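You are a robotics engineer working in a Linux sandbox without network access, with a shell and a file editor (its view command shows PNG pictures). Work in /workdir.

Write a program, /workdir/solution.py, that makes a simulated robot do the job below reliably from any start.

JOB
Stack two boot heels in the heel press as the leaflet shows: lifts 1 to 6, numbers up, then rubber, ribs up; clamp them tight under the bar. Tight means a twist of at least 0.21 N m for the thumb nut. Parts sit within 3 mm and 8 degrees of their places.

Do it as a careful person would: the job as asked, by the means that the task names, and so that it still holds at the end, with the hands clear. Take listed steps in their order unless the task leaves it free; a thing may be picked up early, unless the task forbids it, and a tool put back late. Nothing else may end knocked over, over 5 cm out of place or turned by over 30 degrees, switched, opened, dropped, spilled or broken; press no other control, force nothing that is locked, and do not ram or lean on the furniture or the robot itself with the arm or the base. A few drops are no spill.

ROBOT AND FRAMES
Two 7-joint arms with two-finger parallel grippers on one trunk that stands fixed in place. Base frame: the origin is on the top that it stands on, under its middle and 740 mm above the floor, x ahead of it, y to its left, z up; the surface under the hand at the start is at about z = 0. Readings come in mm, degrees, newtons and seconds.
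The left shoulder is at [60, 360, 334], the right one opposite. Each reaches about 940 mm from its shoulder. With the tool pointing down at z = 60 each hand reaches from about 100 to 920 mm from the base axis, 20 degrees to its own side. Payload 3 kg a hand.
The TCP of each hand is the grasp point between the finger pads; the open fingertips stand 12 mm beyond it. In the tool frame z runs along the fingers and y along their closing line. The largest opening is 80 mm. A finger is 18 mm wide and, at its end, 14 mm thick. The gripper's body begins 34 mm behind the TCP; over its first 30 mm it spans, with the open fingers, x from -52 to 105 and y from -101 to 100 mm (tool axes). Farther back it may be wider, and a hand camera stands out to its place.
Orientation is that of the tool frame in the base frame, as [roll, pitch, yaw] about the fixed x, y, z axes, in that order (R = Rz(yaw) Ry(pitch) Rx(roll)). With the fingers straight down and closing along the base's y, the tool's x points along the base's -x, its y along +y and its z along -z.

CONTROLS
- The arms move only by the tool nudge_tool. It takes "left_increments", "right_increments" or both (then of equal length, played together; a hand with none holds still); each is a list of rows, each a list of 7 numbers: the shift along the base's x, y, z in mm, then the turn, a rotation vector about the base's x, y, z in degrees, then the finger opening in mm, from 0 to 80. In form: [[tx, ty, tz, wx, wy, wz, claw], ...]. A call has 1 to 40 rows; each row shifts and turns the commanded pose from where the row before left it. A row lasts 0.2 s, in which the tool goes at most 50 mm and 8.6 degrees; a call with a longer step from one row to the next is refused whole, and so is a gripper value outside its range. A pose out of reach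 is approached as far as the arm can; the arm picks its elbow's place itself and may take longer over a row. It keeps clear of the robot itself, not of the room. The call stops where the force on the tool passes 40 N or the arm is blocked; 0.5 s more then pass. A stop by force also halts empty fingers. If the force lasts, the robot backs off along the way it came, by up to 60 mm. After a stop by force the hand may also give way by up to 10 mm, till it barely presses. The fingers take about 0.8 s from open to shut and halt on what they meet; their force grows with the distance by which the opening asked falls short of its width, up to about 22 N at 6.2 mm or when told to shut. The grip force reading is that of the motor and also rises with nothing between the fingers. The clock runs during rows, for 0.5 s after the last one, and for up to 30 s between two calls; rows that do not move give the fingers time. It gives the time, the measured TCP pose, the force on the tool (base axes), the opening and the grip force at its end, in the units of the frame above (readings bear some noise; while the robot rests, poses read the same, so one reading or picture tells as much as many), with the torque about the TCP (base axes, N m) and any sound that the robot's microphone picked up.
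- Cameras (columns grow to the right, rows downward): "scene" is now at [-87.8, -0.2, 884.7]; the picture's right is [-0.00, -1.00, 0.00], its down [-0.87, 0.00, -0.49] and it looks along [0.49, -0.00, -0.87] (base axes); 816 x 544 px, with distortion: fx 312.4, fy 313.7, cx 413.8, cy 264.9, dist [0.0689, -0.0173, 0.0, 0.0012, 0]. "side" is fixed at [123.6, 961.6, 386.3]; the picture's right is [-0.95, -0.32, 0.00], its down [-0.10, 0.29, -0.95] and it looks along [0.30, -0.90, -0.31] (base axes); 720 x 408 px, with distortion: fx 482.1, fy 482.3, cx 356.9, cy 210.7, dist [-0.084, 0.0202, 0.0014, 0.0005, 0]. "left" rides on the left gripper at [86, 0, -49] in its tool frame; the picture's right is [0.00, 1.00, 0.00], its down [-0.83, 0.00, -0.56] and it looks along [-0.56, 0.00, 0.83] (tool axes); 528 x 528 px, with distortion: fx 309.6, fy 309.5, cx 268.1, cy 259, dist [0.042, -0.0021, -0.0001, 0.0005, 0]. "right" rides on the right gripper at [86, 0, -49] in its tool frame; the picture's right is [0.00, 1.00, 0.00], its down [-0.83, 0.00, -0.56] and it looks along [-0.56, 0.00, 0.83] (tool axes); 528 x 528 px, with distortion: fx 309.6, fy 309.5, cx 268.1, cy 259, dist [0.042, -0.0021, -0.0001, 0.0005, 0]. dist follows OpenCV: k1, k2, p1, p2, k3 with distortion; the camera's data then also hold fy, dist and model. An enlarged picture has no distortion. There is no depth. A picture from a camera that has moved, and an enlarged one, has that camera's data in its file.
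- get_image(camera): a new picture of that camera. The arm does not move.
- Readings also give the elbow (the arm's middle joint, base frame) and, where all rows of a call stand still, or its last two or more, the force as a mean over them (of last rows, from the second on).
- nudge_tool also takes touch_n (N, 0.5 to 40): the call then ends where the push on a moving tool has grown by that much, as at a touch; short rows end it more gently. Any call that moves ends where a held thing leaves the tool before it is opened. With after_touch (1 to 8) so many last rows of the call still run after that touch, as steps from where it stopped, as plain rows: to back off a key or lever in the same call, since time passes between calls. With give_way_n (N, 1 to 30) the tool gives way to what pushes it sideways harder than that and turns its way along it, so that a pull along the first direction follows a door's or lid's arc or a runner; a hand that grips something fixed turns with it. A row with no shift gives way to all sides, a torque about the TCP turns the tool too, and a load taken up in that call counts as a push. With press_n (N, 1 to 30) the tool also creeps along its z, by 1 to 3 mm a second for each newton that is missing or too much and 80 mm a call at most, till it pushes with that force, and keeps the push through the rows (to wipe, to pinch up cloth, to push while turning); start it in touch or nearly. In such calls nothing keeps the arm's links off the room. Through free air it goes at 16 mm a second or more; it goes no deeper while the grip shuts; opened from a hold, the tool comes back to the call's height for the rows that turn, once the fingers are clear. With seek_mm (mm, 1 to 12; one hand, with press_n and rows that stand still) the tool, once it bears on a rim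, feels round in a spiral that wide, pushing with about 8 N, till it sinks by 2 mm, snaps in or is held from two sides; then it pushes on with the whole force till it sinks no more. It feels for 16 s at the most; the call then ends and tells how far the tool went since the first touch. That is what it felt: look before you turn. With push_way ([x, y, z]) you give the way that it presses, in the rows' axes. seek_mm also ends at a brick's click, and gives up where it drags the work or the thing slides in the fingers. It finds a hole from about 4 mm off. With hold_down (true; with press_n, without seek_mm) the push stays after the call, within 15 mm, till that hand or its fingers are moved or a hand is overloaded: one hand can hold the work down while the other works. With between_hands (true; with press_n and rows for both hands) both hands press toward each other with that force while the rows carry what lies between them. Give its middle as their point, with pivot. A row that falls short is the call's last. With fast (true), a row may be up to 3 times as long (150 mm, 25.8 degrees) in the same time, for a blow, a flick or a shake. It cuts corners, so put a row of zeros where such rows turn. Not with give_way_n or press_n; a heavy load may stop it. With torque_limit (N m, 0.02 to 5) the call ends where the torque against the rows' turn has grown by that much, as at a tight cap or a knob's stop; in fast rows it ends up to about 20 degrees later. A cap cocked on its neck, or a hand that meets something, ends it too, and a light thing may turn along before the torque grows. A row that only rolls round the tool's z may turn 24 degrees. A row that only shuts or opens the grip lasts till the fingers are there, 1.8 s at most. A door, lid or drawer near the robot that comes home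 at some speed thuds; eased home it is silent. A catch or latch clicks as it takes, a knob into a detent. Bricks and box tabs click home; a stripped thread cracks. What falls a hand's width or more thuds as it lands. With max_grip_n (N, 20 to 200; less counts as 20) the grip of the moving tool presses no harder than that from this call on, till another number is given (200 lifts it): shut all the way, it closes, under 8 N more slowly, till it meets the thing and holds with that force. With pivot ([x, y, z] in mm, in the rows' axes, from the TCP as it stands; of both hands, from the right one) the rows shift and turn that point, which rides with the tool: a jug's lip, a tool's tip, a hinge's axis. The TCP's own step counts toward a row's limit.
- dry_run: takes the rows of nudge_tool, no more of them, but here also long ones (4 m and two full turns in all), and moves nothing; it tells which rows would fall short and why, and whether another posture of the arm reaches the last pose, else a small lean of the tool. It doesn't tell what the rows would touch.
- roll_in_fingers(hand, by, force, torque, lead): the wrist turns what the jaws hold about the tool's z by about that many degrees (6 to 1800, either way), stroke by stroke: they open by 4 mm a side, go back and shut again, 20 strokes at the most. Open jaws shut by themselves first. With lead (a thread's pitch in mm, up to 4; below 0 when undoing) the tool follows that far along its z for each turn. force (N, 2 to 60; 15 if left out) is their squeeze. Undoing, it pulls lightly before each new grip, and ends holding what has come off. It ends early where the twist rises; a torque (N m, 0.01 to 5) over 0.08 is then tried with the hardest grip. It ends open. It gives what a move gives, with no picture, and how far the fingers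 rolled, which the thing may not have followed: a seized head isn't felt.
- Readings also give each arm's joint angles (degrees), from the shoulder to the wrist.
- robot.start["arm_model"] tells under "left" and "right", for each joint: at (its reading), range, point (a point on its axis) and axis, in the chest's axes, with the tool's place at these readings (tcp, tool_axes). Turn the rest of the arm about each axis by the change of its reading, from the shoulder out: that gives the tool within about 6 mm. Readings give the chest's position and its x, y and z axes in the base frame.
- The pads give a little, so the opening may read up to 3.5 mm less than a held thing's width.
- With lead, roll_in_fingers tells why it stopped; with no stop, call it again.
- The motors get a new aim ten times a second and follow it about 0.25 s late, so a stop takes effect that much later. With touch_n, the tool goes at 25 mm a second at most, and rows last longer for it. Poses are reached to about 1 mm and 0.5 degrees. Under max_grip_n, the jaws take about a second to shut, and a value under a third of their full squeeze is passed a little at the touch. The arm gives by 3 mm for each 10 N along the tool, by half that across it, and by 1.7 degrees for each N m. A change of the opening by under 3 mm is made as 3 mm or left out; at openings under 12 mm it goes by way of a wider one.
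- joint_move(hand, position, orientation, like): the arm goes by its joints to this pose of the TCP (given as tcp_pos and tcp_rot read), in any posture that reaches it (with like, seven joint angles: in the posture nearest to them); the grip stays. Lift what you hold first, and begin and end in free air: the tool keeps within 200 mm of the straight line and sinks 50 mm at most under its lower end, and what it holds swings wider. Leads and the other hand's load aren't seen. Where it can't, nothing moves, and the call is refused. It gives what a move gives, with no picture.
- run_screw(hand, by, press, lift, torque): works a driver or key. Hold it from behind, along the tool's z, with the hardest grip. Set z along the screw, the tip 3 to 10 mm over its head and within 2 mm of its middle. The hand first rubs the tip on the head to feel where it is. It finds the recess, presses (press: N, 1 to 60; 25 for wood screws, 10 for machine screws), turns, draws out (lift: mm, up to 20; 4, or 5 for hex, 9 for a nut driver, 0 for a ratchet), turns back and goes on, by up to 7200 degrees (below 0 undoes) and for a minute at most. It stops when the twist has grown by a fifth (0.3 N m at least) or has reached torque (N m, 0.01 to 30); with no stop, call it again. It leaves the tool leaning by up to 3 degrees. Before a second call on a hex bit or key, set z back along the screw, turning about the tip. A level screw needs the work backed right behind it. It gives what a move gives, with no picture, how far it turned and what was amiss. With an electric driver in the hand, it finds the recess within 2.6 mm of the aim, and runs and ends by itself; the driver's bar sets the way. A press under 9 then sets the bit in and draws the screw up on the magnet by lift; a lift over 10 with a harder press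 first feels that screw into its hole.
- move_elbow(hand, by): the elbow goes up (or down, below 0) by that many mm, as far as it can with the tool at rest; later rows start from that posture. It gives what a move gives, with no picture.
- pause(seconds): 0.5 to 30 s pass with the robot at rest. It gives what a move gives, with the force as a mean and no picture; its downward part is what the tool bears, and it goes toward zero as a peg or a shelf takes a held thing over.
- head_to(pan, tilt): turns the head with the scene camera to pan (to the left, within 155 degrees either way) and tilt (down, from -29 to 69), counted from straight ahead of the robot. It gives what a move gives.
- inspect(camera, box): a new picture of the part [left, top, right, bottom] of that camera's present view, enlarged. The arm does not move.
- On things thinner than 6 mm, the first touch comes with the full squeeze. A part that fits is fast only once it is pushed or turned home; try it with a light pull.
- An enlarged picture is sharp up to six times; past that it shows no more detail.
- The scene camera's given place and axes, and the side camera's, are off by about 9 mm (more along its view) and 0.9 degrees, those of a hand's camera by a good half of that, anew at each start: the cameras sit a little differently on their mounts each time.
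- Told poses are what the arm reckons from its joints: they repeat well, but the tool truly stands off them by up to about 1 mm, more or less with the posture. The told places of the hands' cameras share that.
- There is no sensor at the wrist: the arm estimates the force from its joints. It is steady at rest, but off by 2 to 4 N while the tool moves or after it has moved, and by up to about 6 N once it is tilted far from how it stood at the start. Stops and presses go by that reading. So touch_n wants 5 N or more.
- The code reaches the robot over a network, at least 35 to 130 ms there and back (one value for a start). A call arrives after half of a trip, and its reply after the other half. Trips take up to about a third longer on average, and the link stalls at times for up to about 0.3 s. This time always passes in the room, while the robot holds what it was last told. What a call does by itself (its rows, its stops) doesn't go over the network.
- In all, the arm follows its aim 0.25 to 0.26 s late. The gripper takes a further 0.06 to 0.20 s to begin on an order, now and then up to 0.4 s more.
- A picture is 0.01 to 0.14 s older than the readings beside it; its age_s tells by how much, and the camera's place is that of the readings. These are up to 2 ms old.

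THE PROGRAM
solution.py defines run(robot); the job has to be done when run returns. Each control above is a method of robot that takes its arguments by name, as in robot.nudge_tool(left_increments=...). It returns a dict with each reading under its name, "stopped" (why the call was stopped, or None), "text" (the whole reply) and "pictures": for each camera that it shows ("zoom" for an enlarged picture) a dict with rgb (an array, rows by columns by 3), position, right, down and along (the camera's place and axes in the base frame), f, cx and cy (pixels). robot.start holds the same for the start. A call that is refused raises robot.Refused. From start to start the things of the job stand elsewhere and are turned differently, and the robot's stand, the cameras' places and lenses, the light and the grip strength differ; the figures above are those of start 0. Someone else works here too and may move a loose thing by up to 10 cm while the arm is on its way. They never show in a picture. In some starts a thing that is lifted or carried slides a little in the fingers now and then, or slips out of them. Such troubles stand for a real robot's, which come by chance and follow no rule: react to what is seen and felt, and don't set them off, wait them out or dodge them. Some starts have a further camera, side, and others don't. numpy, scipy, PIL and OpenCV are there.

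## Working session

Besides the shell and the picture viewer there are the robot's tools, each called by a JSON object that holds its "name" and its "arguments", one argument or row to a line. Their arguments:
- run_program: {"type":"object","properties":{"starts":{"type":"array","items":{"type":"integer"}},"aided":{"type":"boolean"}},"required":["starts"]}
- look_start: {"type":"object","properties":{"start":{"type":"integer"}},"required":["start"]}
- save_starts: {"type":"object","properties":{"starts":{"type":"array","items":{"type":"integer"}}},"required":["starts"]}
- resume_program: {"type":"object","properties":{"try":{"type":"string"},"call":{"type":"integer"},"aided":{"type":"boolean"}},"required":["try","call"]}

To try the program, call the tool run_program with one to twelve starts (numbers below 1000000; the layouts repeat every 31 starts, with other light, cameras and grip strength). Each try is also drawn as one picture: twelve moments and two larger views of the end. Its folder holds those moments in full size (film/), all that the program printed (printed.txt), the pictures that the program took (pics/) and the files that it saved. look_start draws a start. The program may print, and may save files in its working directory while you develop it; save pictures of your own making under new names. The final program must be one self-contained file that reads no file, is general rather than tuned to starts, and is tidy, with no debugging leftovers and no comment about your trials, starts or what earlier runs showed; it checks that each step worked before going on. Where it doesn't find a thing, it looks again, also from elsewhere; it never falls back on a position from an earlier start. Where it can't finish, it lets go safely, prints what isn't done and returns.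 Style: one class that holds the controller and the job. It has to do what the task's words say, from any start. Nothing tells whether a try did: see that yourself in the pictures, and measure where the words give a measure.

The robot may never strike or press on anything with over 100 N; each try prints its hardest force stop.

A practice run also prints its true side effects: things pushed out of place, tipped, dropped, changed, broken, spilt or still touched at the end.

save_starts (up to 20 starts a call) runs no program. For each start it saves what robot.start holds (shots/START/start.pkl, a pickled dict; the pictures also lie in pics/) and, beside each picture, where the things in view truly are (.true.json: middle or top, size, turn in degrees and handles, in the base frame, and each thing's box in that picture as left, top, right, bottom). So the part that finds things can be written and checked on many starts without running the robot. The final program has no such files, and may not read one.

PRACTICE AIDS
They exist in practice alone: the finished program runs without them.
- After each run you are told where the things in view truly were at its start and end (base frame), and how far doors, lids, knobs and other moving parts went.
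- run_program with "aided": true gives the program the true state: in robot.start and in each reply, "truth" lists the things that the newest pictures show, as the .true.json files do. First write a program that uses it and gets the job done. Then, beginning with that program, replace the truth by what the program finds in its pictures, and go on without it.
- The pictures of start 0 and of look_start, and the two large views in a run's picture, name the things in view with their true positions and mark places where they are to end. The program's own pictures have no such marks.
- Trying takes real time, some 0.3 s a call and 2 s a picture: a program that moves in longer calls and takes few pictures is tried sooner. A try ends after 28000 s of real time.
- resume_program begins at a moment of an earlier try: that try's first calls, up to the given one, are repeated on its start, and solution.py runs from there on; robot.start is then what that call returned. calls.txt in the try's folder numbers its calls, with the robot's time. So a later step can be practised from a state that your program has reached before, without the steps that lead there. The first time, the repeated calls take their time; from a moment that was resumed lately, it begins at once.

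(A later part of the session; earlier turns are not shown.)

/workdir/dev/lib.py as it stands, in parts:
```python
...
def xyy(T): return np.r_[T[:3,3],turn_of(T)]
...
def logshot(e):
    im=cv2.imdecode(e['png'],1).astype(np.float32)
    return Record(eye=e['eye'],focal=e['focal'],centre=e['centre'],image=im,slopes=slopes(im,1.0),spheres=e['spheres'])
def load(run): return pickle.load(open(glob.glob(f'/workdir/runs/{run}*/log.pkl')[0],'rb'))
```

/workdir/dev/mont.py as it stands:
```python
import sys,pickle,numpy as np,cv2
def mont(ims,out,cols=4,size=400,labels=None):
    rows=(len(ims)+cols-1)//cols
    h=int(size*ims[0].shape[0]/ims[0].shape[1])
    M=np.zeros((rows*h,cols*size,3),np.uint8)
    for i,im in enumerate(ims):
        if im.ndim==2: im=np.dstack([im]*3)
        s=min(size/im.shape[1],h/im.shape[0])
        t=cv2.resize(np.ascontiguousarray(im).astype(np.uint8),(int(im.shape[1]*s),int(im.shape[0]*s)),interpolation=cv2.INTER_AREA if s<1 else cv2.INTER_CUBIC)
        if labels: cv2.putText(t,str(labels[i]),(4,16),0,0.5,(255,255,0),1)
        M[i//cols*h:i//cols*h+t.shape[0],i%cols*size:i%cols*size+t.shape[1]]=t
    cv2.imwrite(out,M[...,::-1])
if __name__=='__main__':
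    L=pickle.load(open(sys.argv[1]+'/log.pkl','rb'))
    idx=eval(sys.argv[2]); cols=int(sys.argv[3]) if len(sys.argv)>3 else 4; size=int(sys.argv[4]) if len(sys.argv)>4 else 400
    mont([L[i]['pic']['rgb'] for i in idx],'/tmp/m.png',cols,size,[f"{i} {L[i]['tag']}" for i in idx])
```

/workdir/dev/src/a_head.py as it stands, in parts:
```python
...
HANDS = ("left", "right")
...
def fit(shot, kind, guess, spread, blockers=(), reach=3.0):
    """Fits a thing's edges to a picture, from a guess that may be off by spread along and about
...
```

View /tmp/m.png

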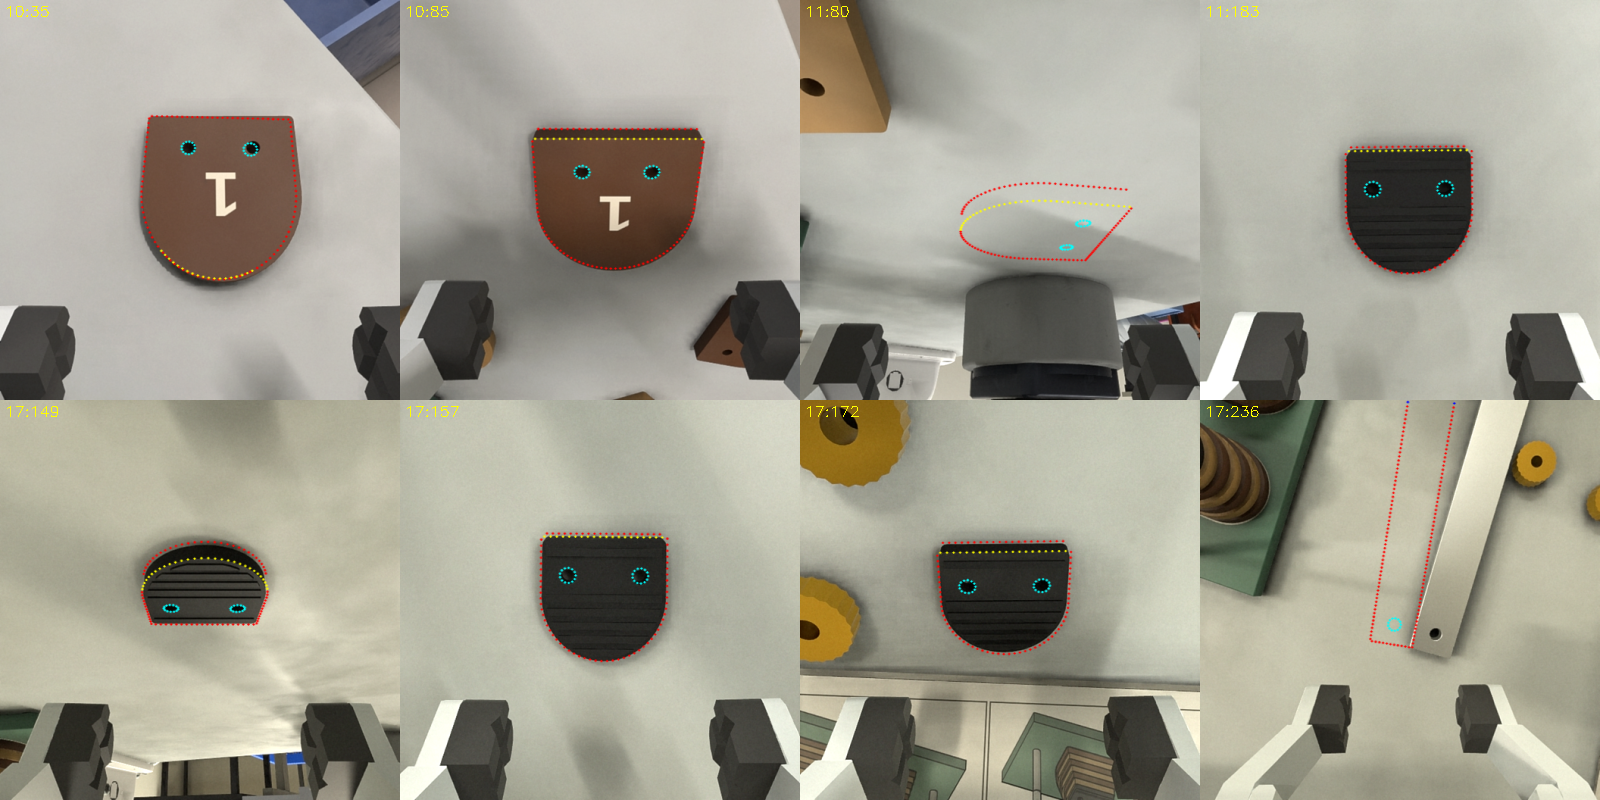

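```bash
cd /workdir/dev; cat > t.py <<'EOF'
from lib import *
for r in ('029_start10','029_start11','029_start17','029_start5','017_start0'):
    L=pickle.load(open(f'/workdir/runs/{r}/log.pkl','rb')); o={'left':[],'right':[]}
    for i,e in enumerate(L):
        if e['cam']!='scene' and len(e['fits'])==1 and e['fits'][0]['spread'][2]==0 and e['fits'][0]['kind']!='nut' and e['fits'][0]['match']>.3:
            f=e['fits'][0]; s=logshot(e); g=fit(s,f['kind'],f['frame'],(3,3,3,0,0,3)); g=fit(s,f['kind'],g.frame,(3,3,3,0,0,3))
            o[e['cam']].append(f"{f['kind'][-1]}:{g.frame[2,3]:.1f}({f['match']*100:.0f}>{g.match*100:.0f})")
    st=pickle.load(open(sorted(glob.glob(f'/workdir/runs/{r}/state_*'))[-1],'rb'))[1]
    print(r)
    for h in HANDS: print('  ',h,xyy(st['lenses'][h].mount).round(1),' '.join(o[h][:14]))
EOF
python3 t.py; sed -n 14,44p ../runs/029_start10/notes.txt | grep -v nudge | cut -c1-140
```

```text
029_start10
   left [0. 0. 0. 0. 0. 0.] 1:4.2(47>100) 1:3.7(48>95) 1:3.9(52>92) 1:4.2(30>100) 1:3.8(48>95) 1:1.6(66>99) 1:2.2(58>99) 1:7.2(52>89) 1:2.4(57>99) 1:4.5(39>100)
   right [-1.9  0.2  7.4 -0.4 -0.   0. ] 1:0.2(99>99)
029_start11
   left [-1.2 -2.7  0.6 -0.2 -0.1  0. ] 2:-0.0(99>99) 2:0.6(100>98) 2:-0.2(98>98) 2:-0.1(98>98) 3:-0.1(99>99) 3:-0.3(99>99) 4:-0.3(100>100) 4:-0.2(100>100) 5:-0.3(99>100) r:-1.9(72>99)
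   right [-2.8  3.6 -1.5 -0.   0.4  0.6] 1:0.3(99>98) 1:-0.2(98>98) 1:0.2(100>100) 2:0.2(98>99) 4:-0.2(99>99) 4:0.1(98>98) 5:-0.3(99>99) 6:-0.3(99>99) 6:-0.3(99>99) r:-1.1(99>99) r:-1.6(97>100) r:-1.1(97>99) r:-1.1(96>99) r:0.6(99>99)
029_start17
   left [0. 0. 0. 0. 0. 0.] 1:-0.9(97>100) 2:-1.2(98>98) 3:-1.3(92>98) 4:-1.5(96>100) 4:-1.4(96>99) 5:-1.4(99>99) 5:-0.9(98>99) 6:-1.6(96>98) r:-2.5(71>99) r:-2.7(39>99) r:-2.7(39>100)
   right [-0.7  4.4 -1.8 -0.5  0.1  0.2] 1:0.2(100>98) 1:0.6(99>97) 2:-0.3(99>99) 3:-0.1(99>99) 3:0.3(99>99) 4:-0.1(100>100) 5:-0.0(99>99) 6:-0.1(99>99) 6:-0.1(99>99) 6:-0.1(99>99) 6:-0.3(99>99) 6:-0.2(98>98) r:-1.9(64>97) r:-1.3(95>99)
029_start5
   left [ 2.1 -2.3  4.3 -0.2 -0.  -0. ] 1:-0.1(98>97) 1:0.4(100>98) 2:-0.0(99>99) 2:-0.0(98>98) 3:0.1(99>99) 3:0.2(99>99) 4:0.1(99>98) r:-1.1(99>99) r:-1.1(97>97) r:-0.4(95>95)
   right [-3.3 -0.7  3.   0.  -0.   0.3] 1:-0.1(98>98) 1:0.6(97>97) 4:0.1(100>100) 5:-0.1(99>99) 5:0.3(100>99) 6:-0.2(99>99) 6:0.0(99>99) r:-0.1(98>99) r:-0.2(99>100) r:-0.1(100>100) r:-0.4(99>100) r:-0.2(99>99) r:0.1(99>99)
017_start0
   left [ 3.  -0.9  7.4 -0.1  0.7  0.1] 4:-0.6(99>99) 5:-0.3(99>99) 5:-0.3(93>94) 6:-0.3(99>99)
   right [ 0.1  2.6 -4.5 -0.1  0.5 -0.4] 4:0.0(99>99) 6:-0.2(99>99) r:-1.4(89>99) r:-1.5(96>99) r:0.1(93>93)
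[16] TROUBLE no clear way for the right arm
[20]   fit#9 press at [199.5 272.9  -8.3] d [ 1.2  3.1 -8.3  0.7 -1.9 -0.6] seen 0.92 match 0.18 holes 0.00
[21]   fit#10 press at [229.9 409.2  -5.2] d [-2.  -3.8 -5.2 -0.6 -0.1  4.8] seen 0.55 match 0.93 holes 0.00
[22] TROUBLE no clear way for the right arm
[26]   fit#13 press at [198.6 270.1  -1.3] d [ 0.1  2.8 -1.3  0.8 -1.3 -0.3] seen 0.92 match 0.18 holes 0.00
[27]   fit#14 press at [229.9 409.1  -5.1] d [-1.9 -3.8 -5.1 -0.7 -0.1  3.8] seen 0.55 match 0.93 holes 0.00
[29]     joint r t34 [ 488.8 -112.4  380.3] q [  22  -12   12  126  -12   65 -126] [ 0. -0. -0.  0. -0. -0. -0.] F [ 2.6 -2.5 -0.1] w 80.00 
[30]     joint r t38 [238.1 391.2 171.1] q [  28   70   67   82  -55   48 -203] [ 1. -1. -1.  0.  2. -1. -1.] F [ 2.   0.3 -1.9] w 80.00 
[32]   fit#16 press at [245.  405.    6.7] d [-0.9 -1.4  6.7 -0.1  0.4  0.8] seen 1.00 match 0.97 holes 0.00
[33]     joint r t43 [301.8 358.1 151.2] q [ 44  56  36  71 -14  60 -50] [-1.  1.  1. -1. -2.  1.  1.] F [-1.1  0.3 -2.6] w 80.00 
[34]     joint r t47 [247.9 401.4 171.3] q [63 57 13 58 15 67 85] [-1.  0.  2. -0. -2.  0.  1.] F [ 1.4 -0.4 -3.7] w 80.00 
[36]   fit#17 press at [242.6 404.6   7.2] d [ 1.9 -2.6  7.2 -0.5 -0.1  0.8] seen 1.00 match 0.96 holes 0.00
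[37]     joint r t52 [ 462.1 -165.3  334.2] q [ 29 -17   0 137 -11  61  35] [ 1.  0. -1. -0. -0. -0.  0.] F [ 0.5  0.3 -1.9] w 80.00 
[38]     joint r t55 [ 297.6 -778.4  339.9] q [-77 -12  17 130   0  62 -20] [ 3.  0. -3.  0. -0. -0.  0.] F [ 1.5  1.3 -2.1] w 80.00 
[39]   fit#18 press at [230.7 409.8  -7. ] d [-2.1  1.2 -7.  -0.  -0.   2.3] seen 0.55 match 0.94 holes 0.00
[40] checkpoint 0
[41]   fit#20 bar at [362.7 383.1   0. ] d [-1.3 -0.1  0.   0.   0.   0.6] seen 1.00 match 0.62 holes 1.00
[42]   fit#21 rubber at [76.3  2.7 -0. ] d [-1.  -0.4 -0.   0.   0.   2.3] seen 0.63 match 0.62 holes 0.54
[42]   fit#21 rubber at [345.7 103.7  -0. ] d [-0.1 -0.3 -0.  -0.  -0.   1.6] seen 1.00 match 0.99 holes 1.00
[42]   fit#21 lift 1 at [214.  148.5  -0. ] d [ 3.   1.2 -0.  -0.   0.   0.8] seen 1.00 match 0.64 holes 0.00
[42]   fit#21 lift 3 at [212.2 152.    0. ] d [-0.3  0.1  0.  -0.  -0.   0.8] seen 1.00 match 0.93 holes 1.00
[42]   fit#21 lift 5 at [208.5 150.5   0. ] d [ 3.5 -0.2  0.  -0.  -0.   0.5] seen 1.00 match 0.50 holes 0.00
[42]   fit#21 lift 2 at [327.3 195.9   0. ] d [ 1.8 -0.8  0.  -0.   0.   0.5] seen 1.00 match 0.65 holes 0.00
[42]   fit#21 lift 4 at [324.2 198.9  -0. ] d [-1.2  0.2 -0.  -0.   0.   0.6] seen 1.00 match 0.93 holes 1.00
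[42]   fit#21 lift 6 at [321.3 196.5   0. ] d [ 1.2 -0.7  0.   0.   0.   0.5] seen 1.00 match 0.47 holes 0.08
```

```bash
cd /workdir/dev; wc -l src/*.py; cat src/a_head.py
```

```text
  415 src/a_head.py
  905 src/b_job.py
   61 src/z_dev.py
 1381 total
"""Stacks two boot heels in the heel press and clamps them under the bar.

Lengths are in mm and angles in degrees; a pose is a 4 x 4 matrix. A thing's frame lies in the
middle of its underside, with y toward the round end of a heel.
"""
import re
from functools import cache
from itertools import islice, product
from types import SimpleNamespace as Record

import cv2
import numpy as np
from numpy.linalg import inv, norm
from scipy.optimize import least_squares
from scipy.sparse.csgraph import dijkstra
from scipy.spatial.distance import cdist
from scipy.spatial.transform import Rotation

UP = np.array([0.0, 0.0, 1.0])


# ---------------------------------------------------------------------------- geometry

def pose(shift=(0, 0, 0), turn=(0, 0, 0)):
    """The pose, or array of poses, with this shift and rotation vector."""
    shift, turn = np.broadcast_arrays(np.array(shift, float), np.array(turn, float))
    turns = Rotation.from_rotvec(np.array(turn).reshape(-1, 3), degrees=True)
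    result = np.tile(np.eye(4), shift.shape[:-1] + (1, 1))
    result[..., :3, :3] = turns.as_matrix().reshape(shift.shape + (3,))
    result[..., :3, 3] = shift
    return result


def turn_of(frame):
    return Rotation.from_matrix(frame[..., :3, :3]).as_rotvec(degrees=True)


def near(first, second, distance, angle):
    """Whether two poses are no more than this distance and angle apart."""
    between = inv(first) @ second
    return norm(between[:3, 3]) <= distance and norm(turn_of(between)) <= angle


def raised(frame, height):
    return pose(height * UP) @ frame


def carry(frame, points):
    """Points given in a frame, as seen from outside it."""
    return points @ np.swapaxes(frame[..., :3, :3], -1, -2) + frame[..., None, :3, 3]


def grid(*ranges):
    """All combinations of values; each range is (half span, step), or 0 for none."""
    values = [np.arange(-r[0], r[0] + r[1] / 2, r[1]) if r else [0.0] for r in ranges]
    return np.stack(np.meshgrid(*values), -1).reshape(-1, len(ranges))


def box(centre, half, rounding=0.0, frame=np.eye(4)):
    """A box whose upright edges are rounded."""
    return Record(frame=frame @ pose(centre), half=np.array(half, float), rounding=rounding)


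def gaps(boxes, centres, radii):
    """The least distance from spheres (centres: ... x n x 3) to the boxes."""
    least = np.full(centres.shape[:-2], np.inf)
    for solid in boxes:
        beyond = abs(carry(inv(solid.frame), centres)) - solid.half
        aside = norm(np.maximum(beyond[..., :2] + solid.rounding, 0), axis=-1) - solid.rounding
        distance = np.hypot(np.maximum(aside, 0), np.maximum(beyond[..., 2], 0)) - radii
        least = np.minimum(least, distance.min(-1))
    return least


def trace(corners, spacing, closed=True):
    """Evenly spaced points along a polygon, each with its direction (n x 2 x 3)."""
    corners = np.array([*corners, corners[0]] if closed else corners, float)
    sides = np.diff(corners, axis=0)
    ends = np.cumsum(norm(sides, axis=1))
    number = round(ends[-1] / spacing)
    along = (np.arange(number) + 0.5) * ends[-1] / number
    side = np.searchsorted(ends, along)
    directions = sides[side] / norm(sides[side], axis=1, keepdims=True)
    return np.stack([corners[side + 1] - directions * (ends[side] - along)[:, None], directions], 1)


def circle(x, y, z, radius):
    angles = np.radians(np.arange(0, 360, 5))
    return [(x + radius * np.cos(a), y + radius * np.sin(a), z) for a in angles]


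def rectangle(length, width, z=0):
    return [(x * length / 2, y * width / 2, z) for x, y in ((1, -1), (1, 1), (-1, 1), (-1, -1))]


def heel_outline(width, length):
    angles = np.radians(np.arange(0, 181, 3))
    arc = [(width / 2 * np.cos(a), length * (0.515 * np.sin(a) - 0.015), 0) for a in angles]
    return np.array([(0.48 * width, -length / 2, 0), *arc, (-0.48 * width, -length / 2, 0)])


# ---------------------------------------------------------------------------- the things

PLATE_TOP, PIN_TOP, STUD_TOP = 14.0, 61.0, 89.0
HEEL_X, FLAT_EDGE_Y, PIN_X, PIN_INSET = 42.0, -26.0, 12.0, 13.0
STUD_X, STUD_Y = 98.0, -6.0
LEAFLET_SLOPE = 59.0
HEEL = ["lift 1", "lift 2", "lift 3", "lift 4", "lift 5", "lift 6", "rubber"]
NO_EDGES = np.zeros((0, 2, 3))


def shape(size, rim=NO_EDGES, holes=(), lines=NO_EDGES, colour=None):
    """A thing's size and edges: its lower rim, the holes in its top and its printed lines."""
    holes = [trace(circle(x, y, size[2], radius), radius / 2) for x, y, radius in holes]
    return Record(size=np.array(size, float), rim=rim, holes=np.concatenate([NO_EDGES, *holes]),
                  lines=lines, colour=colour)


def heel_shape(level):
    width, length, rubber = 58 - 2.6 * level, 62 - 3.0 * level, HEEL[level] == "rubber"
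    holes = [(side * PIN_X, PIN_INSET - length / 2, 2.6) for side in (-1, 1)]
    return shape((width, length, 6 if rubber else 7), trace(heel_outline(width, length), 2), holes,
                 colour="black" if rubber else ("brown", "tan")[level % 2])


def press_shape():
    """The plate, and both sides of its white outlines, each with the white on its left."""
    lines = []
    for side in (-1, 1):
        middle = (side * HEEL_X, FLAT_EDGE_Y + 31, PLATE_TOP)
        lines.append(trace(heel_outline(59.8, 63.8) + middle, 4))
        lines.append(trace(heel_outline(56.2, 60.2)[::-1] + middle, 4))
    return shape((232, 96, PLATE_TOP), trace(rectangle(231.7, 95.7, 2), 3), lines=np.concatenate(lines))


def leaflet_shape():
    """The frames round the leaflet's pictures, on a page that leans back."""
    rules = [((x, 7, 0), (x, 266, 0)) for x in np.linspace(-201.3, 201.3, 5)]
    rules += [((-201, y, 0), (201, y, 0)) for y in np.linspace(7.2, 266.3, 4)]
    lines = np.concatenate([trace(rule, 18, closed=False) for rule in rules])
    return shape((420, 297, 0), lines=lines @ pose(turn=(LEAFLET_SLOPE, 0, 0))[:3, :3].T)


SHAPES = {kind: heel_shape(level) for level, kind in enumerate(HEEL)} | {
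    "bar": shape((228, 34, 12), trace(rectangle(228, 34), 3), [(-STUD_X, 0, 5), (STUD_X, 0, 5)]),
    "nut": shape((30, 30, 14), trace(circle(0, 0, 4, 14.6), 1.5), [(0, 0, 4.3)], colour="yellow"),
    "press": press_shape(),
    "leaflet": leaflet_shape(),
}
TONES = {"brown": (-1.0, 0.35, 0.27), "tan": (-0.3, 0.25, 0.41), "black": (-1.43, 0.0, 0.0),
         "yellow": (-0.45, 0.27, 1.12)}
RIM, CREASE, HOLE, LINE = range(4)


def edges(kind, eye):
    """The edges of a thing that show from a point in its frame, and the sort of each."""
    model = SHAPES[kind]
    top = model.rim.copy()
    top[:, 0, 2] = model.size[2]
    facing = (np.cross(top[:, 1], UP) * (eye - top[:, 0])).sum(1) > 0
    groups = [np.where(facing[:, None, None], model.rim, top), top[facing], model.holes, model.lines]
    return np.concatenate(groups), np.repeat([RIM, CREASE, HOLE, LINE], [len(g) for g in groups])


def body(kind, frame):
    """The box round a loose thing."""
    half = SHAPES[kind].size / 2
    return box(half * UP, half, half[0] if kind == "nut" else 2, frame)


# ---------------------------------------------------------------------------- the arms

HANDS = ("left", "right")
OTHER = {"left": "right", "right": "left"}
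MIRROR = {"left": np.diag([1.0, -1, 1, 1]), "right": np.eye(4)}
SHOULDER = (60, -360, 334)
LINKS = [pose((a, 0, 0), (twist, 0, 0)) @ pose((0, 0, d)) for a, twist, d in (
    (0, 0, 0), (0, -90, 0), (0, 90, 316), (82.5, 90, 0), (-82.5, -90, 384), (0, 90, 0), (88, 90, 0))]
TOOL_LENGTH = 207
JOINT_SIGN = np.array([1, 1, 1, -1, 1, -1, 1])
JOINT_ZERO = np.array([0, 0, 0, 0, 0, 180, 180])
JOINT_LOW = np.array([-164, -99, -164, 6, -164, -33, -209]) + 4
JOINT_HIGH = np.array([164, 99, 164, 174, 164, 179, 119]) - 4
ARM_BASES = [box((60, y, 0), (radius, radius, top), radius)
             for y in (-355, 355) for radius, top in ((95, 98), (88, 140))]
PARKED = np.array([(turn, -12, -60 - turn, 130, 0, 62, -20.0) for turn in (-80, -35, 10, -125)])


def beads(link, first, last, radius, number=1):
    return [(link, *centre, radius) for centre in np.linspace(first, last, number)]


ARM_SPHERES = np.array(
    beads(0, (0, 0, -290), (0, 0, -290), 76) + beads(0, (0, 0, -190), (0, 0, -40), 58, 5)
    + beads(1, (0, 0, -70), (0, 0, 70), 60, 4) + beads(1, (0, -70, 0), (0, -200, 0), 58, 4)
    + beads(2, (0, 0, -90), (50, 0, -30), 58, 2)
    + beads(3, (0, 0, -55), (0, 0, 55), 58, 3) + beads(3, (-60, 50, 0), (-82, 170, 0), 58, 4)
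    + beads(4, (0, 65, -160), (0, 90, -60), 36, 4) + beads(4, (0, 0, 0), (0, 80, 0), 50, 3)
    + beads(5, (88, -35, 0), (88, 35, 0), 46, 3) + beads(5, (44, 0, 0), (44, 0, 0), 46))
HAND_SPHERES = np.array(
    beads(7, (0, 0, -130), (0, 0, -130), 46) + beads(7, (-58, 0, -125), (-58, 0, -125), 30)
    + beads(7, (0, -74, -78), (0, 74, -78), 31, 7)
    + [bead for x in (-1, 1) for bead in beads(7, (9 * x, -86, -60), (9 * x, 86, -60), 17, 11)
       + beads(7, (10 * x, -91, -44), (10 * x, 91, -44), 11, 16)]
    + beads(7, (96, 0, -65), (96, 0, -65), 18) + beads(7, (35, 0, -85), (66, 0, -74), 12, 2))
WRIST_SPHERES = HAND_SPHERES[:, 4] > 17
FINGER_SPHERES = np.array([(7, x, 7.5, z, 7.5) for x in (-2, 2) for z in (4.5, -4)]
                          + [(7, 0, 11, -12, 10), (7, 0, 15, -22, 12), (7, 0, 15, -30, 12)])


def gripper_spheres(opening):
    finger = FINGER_SPHERES + (0, 0, opening / 2, 0, 0)
    return np.r_[HAND_SPHERES, finger, finger * (1, 1, -1, 1, 1)]


def link_step(index, angles):
    """A link's frame, seen from the link before it, at these angles about its own z."""
    return LINKS[index] @ pose(turn=np.multiply.outer(angles, UP))


def link_frames(joints):
    """The right arm's seven link frames and its tool frame; the left arm is its mirror image."""
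    frames = [pose(SHOULDER)]
    for index, angles in enumerate((joints * JOINT_SIGN + JOINT_ZERO).T):
        frames.append(frames[-1] @ link_step(index, angles))
    return np.stack(frames[1:] + [frames[-1] @ pose(TOOL_LENGTH * UP)], -3)


def tool_at(hand, joints):
    return MIRROR[hand] @ link_frames(joints)[..., 7, :, :] @ MIRROR[hand]


def arm_spheres(hand, joints, spheres):
    """Where spheres that ride on the links stand at these joint angles."""
    frames = link_frames(joints)[..., spheres[:, 0].astype(int), :3, :]
    centres = np.einsum("...nij,nj->...ni", frames[..., :3], spheres[:, 1:4]) + frames[..., 3]
    return centres @ MIRROR[hand][:3, :3]


def solve_joints(hand, tool):
    """Postures some degrees apart that put the tool at a pose, found by sweeping the last joint."""
    flange = inv(pose(SHOULDER)) @ MIRROR[hand] @ tool @ MIRROR[hand] @ pose(-TOOL_LENGTH * UP)
    seventh, branch = grid((180, 0.75), (1, 2)).T
    wrist = flange @ inv(link_step(6, seventh))
    shoulder = inv(wrist)[:, :3, 3]
    bends = np.arange(-180.0, -27)
    forearm = inv(LINKS[2] @ link_step(3, bends) @ LINKS[4])[:, :3, 3]
    fourth, across, along = (np.interp(norm(shoulder, axis=1), norm(forearm, axis=1), values, 0, 0)
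                             for values in (bends, forearm[:, 0], forearm[:, 2]))
    cosine = along / np.hypot(*shoulder[:, :2].T)
    sixth = np.degrees(np.arctan2(*shoulder[:, :2].T) + branch * np.arccos(np.clip(cosine, -1, 1)))
    x, y, _ = carry(link_step(5, sixth), shoulder[:, None])[:, 0].T * across
    fifth = np.degrees(np.arctan2(-y, x))
    upper = wrist @ inv(link_step(3, fourth) @ link_step(4, fifth) @ link_step(5, sixth))
    angles = np.c_[Rotation.from_matrix(upper[:, :3, :3]).as_euler("ZYZ", degrees=True),
                   fourth, fifth, sixth, seventh][abs(cosine) < 1]
    angles = np.r_[angles, angles * (1, -1, 1, 1, 1, 1, 1) + (180, 0, 180, 0, 0, 0, 0)]
    joints = ((angles - JOINT_ZERO) * JOINT_SIGN - JOINT_LOW) % 360 + JOINT_LOW
    joints = joints[(joints < JOINT_HIGH).all(1)]
    return joints[np.unique(joints[:, ::2] // 14, axis=0, return_index=True)[1]]


# ---------------------------------------------------------------------------- pictures

def project(shot, points):
    """Pixels of points in a picture, and the mm that a pixel spans at each."""
    seen = carry(inv(shot.eye), points)
    depth = np.maximum(seen[..., 2:], 1)
    return seen[..., :2] / depth * shot.focal + shot.centre, depth[..., 0] / shot.focal


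def project_edges(shot, frame, lines):
    """Pixels of edge points, the edges' normals there (to their right), and mm per pixel."""
    pixels, scale = project(shot, carry(frame, lines[:, 0]))
    along = project(shot, carry(frame, lines[:, 0] + 0.5 * lines[:, 1]))[0] - pixels
    along /= norm(along, axis=-1, keepdims=True) + 1e-9
    return pixels, along[..., ::-1] * (-1, 1), scale


def sample(image, pixels):
    """The image's values at a table of pixels."""
    return cv2.remap(image, pixels.astype(np.float32), None, cv2.INTER_LINEAR,
                     borderMode=cv2.BORDER_REPLICATE)


def slopes(image, blur):
    smooth = cv2.GaussianBlur(image, None, blur)
    return [cv2.Sobel(smooth, -1, *order, scale=1 / 8) for order in ((1, 0), (0, 1))]


def visible(shot, points, blockers=()):
    """Which points lie in the picture with neither an arm nor a box in front of them."""
    pixels, _ = project(shot, points)
    shown = ((pixels > 4) & (pixels < np.array(shot.image.shape[1::-1]) - 5)).all(1)
    eye = shot.eye[:3, 3]
    rays = points - eye
    centres, radii = shot.spheres[:, :3] - eye, shot.spheres[:, 3]
    share = np.clip(rays @ centres.T / (rays ** 2).sum(1, keepdims=True), 0, 1)
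    shown &= (norm(share[..., None] * rays[:, None] - centres, axis=2) > radii).all(1)
    for solid in blockers:
        start = carry(inv(solid.frame), eye[None])
        walls = np.array([-1, 1])[:, None, None] * (solid.half + 1.5)
        crossings = (walls - start) / (rays @ solid.frame[:3, :3] + 1e-9)
        enter, leave = crossings.min(0).max(1), crossings.max(0).min(1)
        shown &= (enter > leave) | (enter > 1) | (leave < 0)
    return shown


def search(shot, kind, candidates, step):
    """The candidate pose at which a thing's edges run best along those of the picture."""
    middle = candidates[len(candidates) // 2]
    lines, sorts = edges(kind, carry(inv(middle), shot.eye[None, :3, 3]))
    lines = lines[(sorts != RIM) | (lines[:, 0, 2] == SHAPES[kind].size[2])]
    lines = lines[::1 + len(lines) // 130]
    blur = max(1.0, 0.4 * step / project(shot, middle[None, :3, 3])[1][0])
    dx, dy = slopes(np.log(shot.image + 20), blur)
    strength = (dx ** 2 + dy ** 2).sum(2) + (0.04 / blur) ** 2
    field = np.dstack([(dx ** 2 - dy ** 2).sum(2), (2 * dx * dy).sum(2)]) / strength[..., None]
    field[[0, -1]] = field[:, [0, -1]] = 0
    scores = []
    for some in np.array_split(candidates, 1 + len(candidates) // 2000):
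        pixels, normals, _ = project_edges(shot, some, lines)
        found, (nx, ny) = sample(field, pixels), np.moveaxis(normals, -1, 0)
        scores.append((found[..., 0] * (nx ** 2 - ny ** 2) + found[..., 1] * 2 * nx * ny).mean(1))
    return candidates[np.concatenate(scores).argmax()]


def edges_near(shot, frame, lines, sorts, reach):
    """For each of a thing's edge points: the picture's edges across it (offsets in mm and
    strengths), how fast a shift or turn of the thing moves it that way, and a pixel's size."""
    pixels, normals, scale = project_edges(shot, frame, lines)
    steps = np.linspace(-reach, reach, 61)
    spots = pixels[:, None] + (steps / scale[:, None])[..., None] * normals[:, None]
    dx, dy = (sample(slope, spots) for slope in shot.slopes)
    across = dx * normals[:, None, :1] + dy * normals[:, None, 1:]
    rise = (across ** 2).sum(2)
    before, here, after = rise[:, :-2], rise[:, 1:-1], rise[:, 2:]
    peak = (here > before) & (here >= after)
    peak &= (sorts != LINE)[:, None] | (across[:, 1:-1].sum(2) < 0)
    parallel = (rise / ((dx ** 2 + dy ** 2).sum(2) + 1e-9))[:, 1:-1] ** 3
    faint = (0.012 * (sample(shot.image, spots).mean((1, 2)) + 60)) ** 2
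    strength = peak * parallel * here / (here + faint[:, None] + 0.1 * here.max(1, keepdims=True))
    bend = np.minimum(before - 2 * here + after, -1e-9)
    offsets = steps[1:-1] + peak * (before - after) / (2 * bend) * (steps[1] - steps[0])
    nudged = frame @ pose(0.05 * np.eye(6)[:, :3], 0.05 * np.eye(6)[:, 3:])
    moved = project(shot, carry(nudged, lines[:, 0]))[0] - pixels
    return offsets, strength, ((moved * normals).sum(2) * scale / 0.05).T, scale[:, None]


def fit(shot, kind, guess, spread, blockers=(), reach=3.0):
    """Fits a thing's edges to a picture, from a guess that may be off by spread along and about
    its axes. Gives its pose, the share of its outline in sight, and how much of that and of
    its holes the picture bears out."""
    firmness, change = (np.array(spread) + 1e-6) ** -2, np.zeros(6)
    for width in (reach, reach / 2, 0.8, 0.5):
        frame = guess @ pose(change[:3], change[3:])
        lines, sorts = edges(kind, carry(inv(frame), shot.eye[None, :3, 3]))
        shown = visible(shot, carry(frame, lines[:, 0]), blockers)
        outline = (sorts == RIM) | (sorts == LINE)
        if not shown[outline].any():
            return Record(kind=kind, frame=guess, seen=0.0, match=0.0, holes=0.0)
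        offsets, strength, rates, scale = edges_near(shot, frame, lines[shown], sorts[shown],
                                                     2 * width + 1)
        step = np.zeros(6)
        for tolerance in np.maximum(np.geomspace(width, width / 2, 6)[:, None, None], 0.7 * scale):
            belief = strength * np.exp(-0.5 * ((offsets - rates @ step[:, None]) / tolerance) ** 2)
            total = belief.sum(1) + 1e-9
            weighted = rates.T * total / (total + 0.15) / (0.5 + tolerance[:, 0]) ** 2
            step = np.linalg.solve(weighted @ rates + np.diag(firmness),
                                   weighted @ ((belief * offsets).sum(1) / total) - firmness * change)
        change += step
    matched = ((abs(offsets - rates @ step[:, None]) < 0.35 + 0.7 * scale) & (strength > 0.25)).any(1)
    holes = matched[sorts[shown] == HOLE]
    return Record(kind=kind, frame=guess @ pose(change[:3], change[3:]), seen=shown[outline].mean(),
                  match=matched[outline[shown]].mean(), holes=holes.sum() / max(1, len(holes)))


def merit(found):
    return found.match + found.holes / 2


def around(frame, x=0, y=0, z=0, roll=0, pitch=0, yaw=0):
    """Poses round a frame; each range along or about its axes is (half span, step)."""
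    offsets = grid(x, y, z, roll, pitch, yaw)
    return frame @ pose(offsets[:, :3], offsets[:, 3:])


def coloured_spots(shot, centre, span, blockers):
    """Middles of the patches on the table that are clearly redder or darker than it is."""
    side = np.arange(-span, span + 1, 2.0)
    points = np.dstack([*np.meshgrid(side + centre[0], side + centre[1]), np.full([len(side)] * 2, 8)])
    pixels = project(shot, points)[0]
    inside = ((pixels > 0) & (pixels < shot.image.shape[1::-1])).all(2)
    if not inside.any():
        return []
    tones = np.log(sample(cv2.GaussianBlur(shot.image, None, 1.5), pixels) + 5)
    lit = inside & (tones.mean(2) >= np.median(tones.mean(2)[inside]))
    tones -= np.median(tones[lit], 0)
    patches = inside & ((tones[..., 0] - tones[..., 2] > 0.25) | (tones.max(2) < -0.8))
    patches = cv2.morphologyEx(patches.astype(np.uint8), cv2.MORPH_CLOSE, np.ones((4, 4)))
    depth = cv2.GaussianBlur(cv2.distanceTransform(patches, cv2.DIST_L2, 5) * 2, None, 1.5)
    peaks = points[(depth == cv2.dilate(depth, np.ones((21, 21)))) & (depth > 9) & (depth < 36)]
    return peaks[visible(shot, peaks, blockers)] * (1, 1, 0)


def colour_of(shot, centre, radius):
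    """The name of a round patch's tone: its lightness, redness and yellowness against the table."""
    rings = np.array([circle(*centre, radius * share) for share in (0.6, 0.8, 1)]
                     + [circle(*centre, distance) for distance in (38, 44, 50)])
    tones = np.log(sample(shot.image, project(shot, rings)[0]) + 5).reshape(2, -1, 3)
    lit = tones[1][tones[1].mean(1) >= np.median(tones[1].mean(1))]
    red, green, blue = np.median(tones[0], 0) - np.median(lit, 0)
    misses = {name: norm(np.subtract((green, red - green, green - blue), tone) * (0.4, 2, 1))
              for name, tone in TONES.items()}
    return min(misses, key=misses.get) if min(misses.values()) < 0.45 else "other"
```

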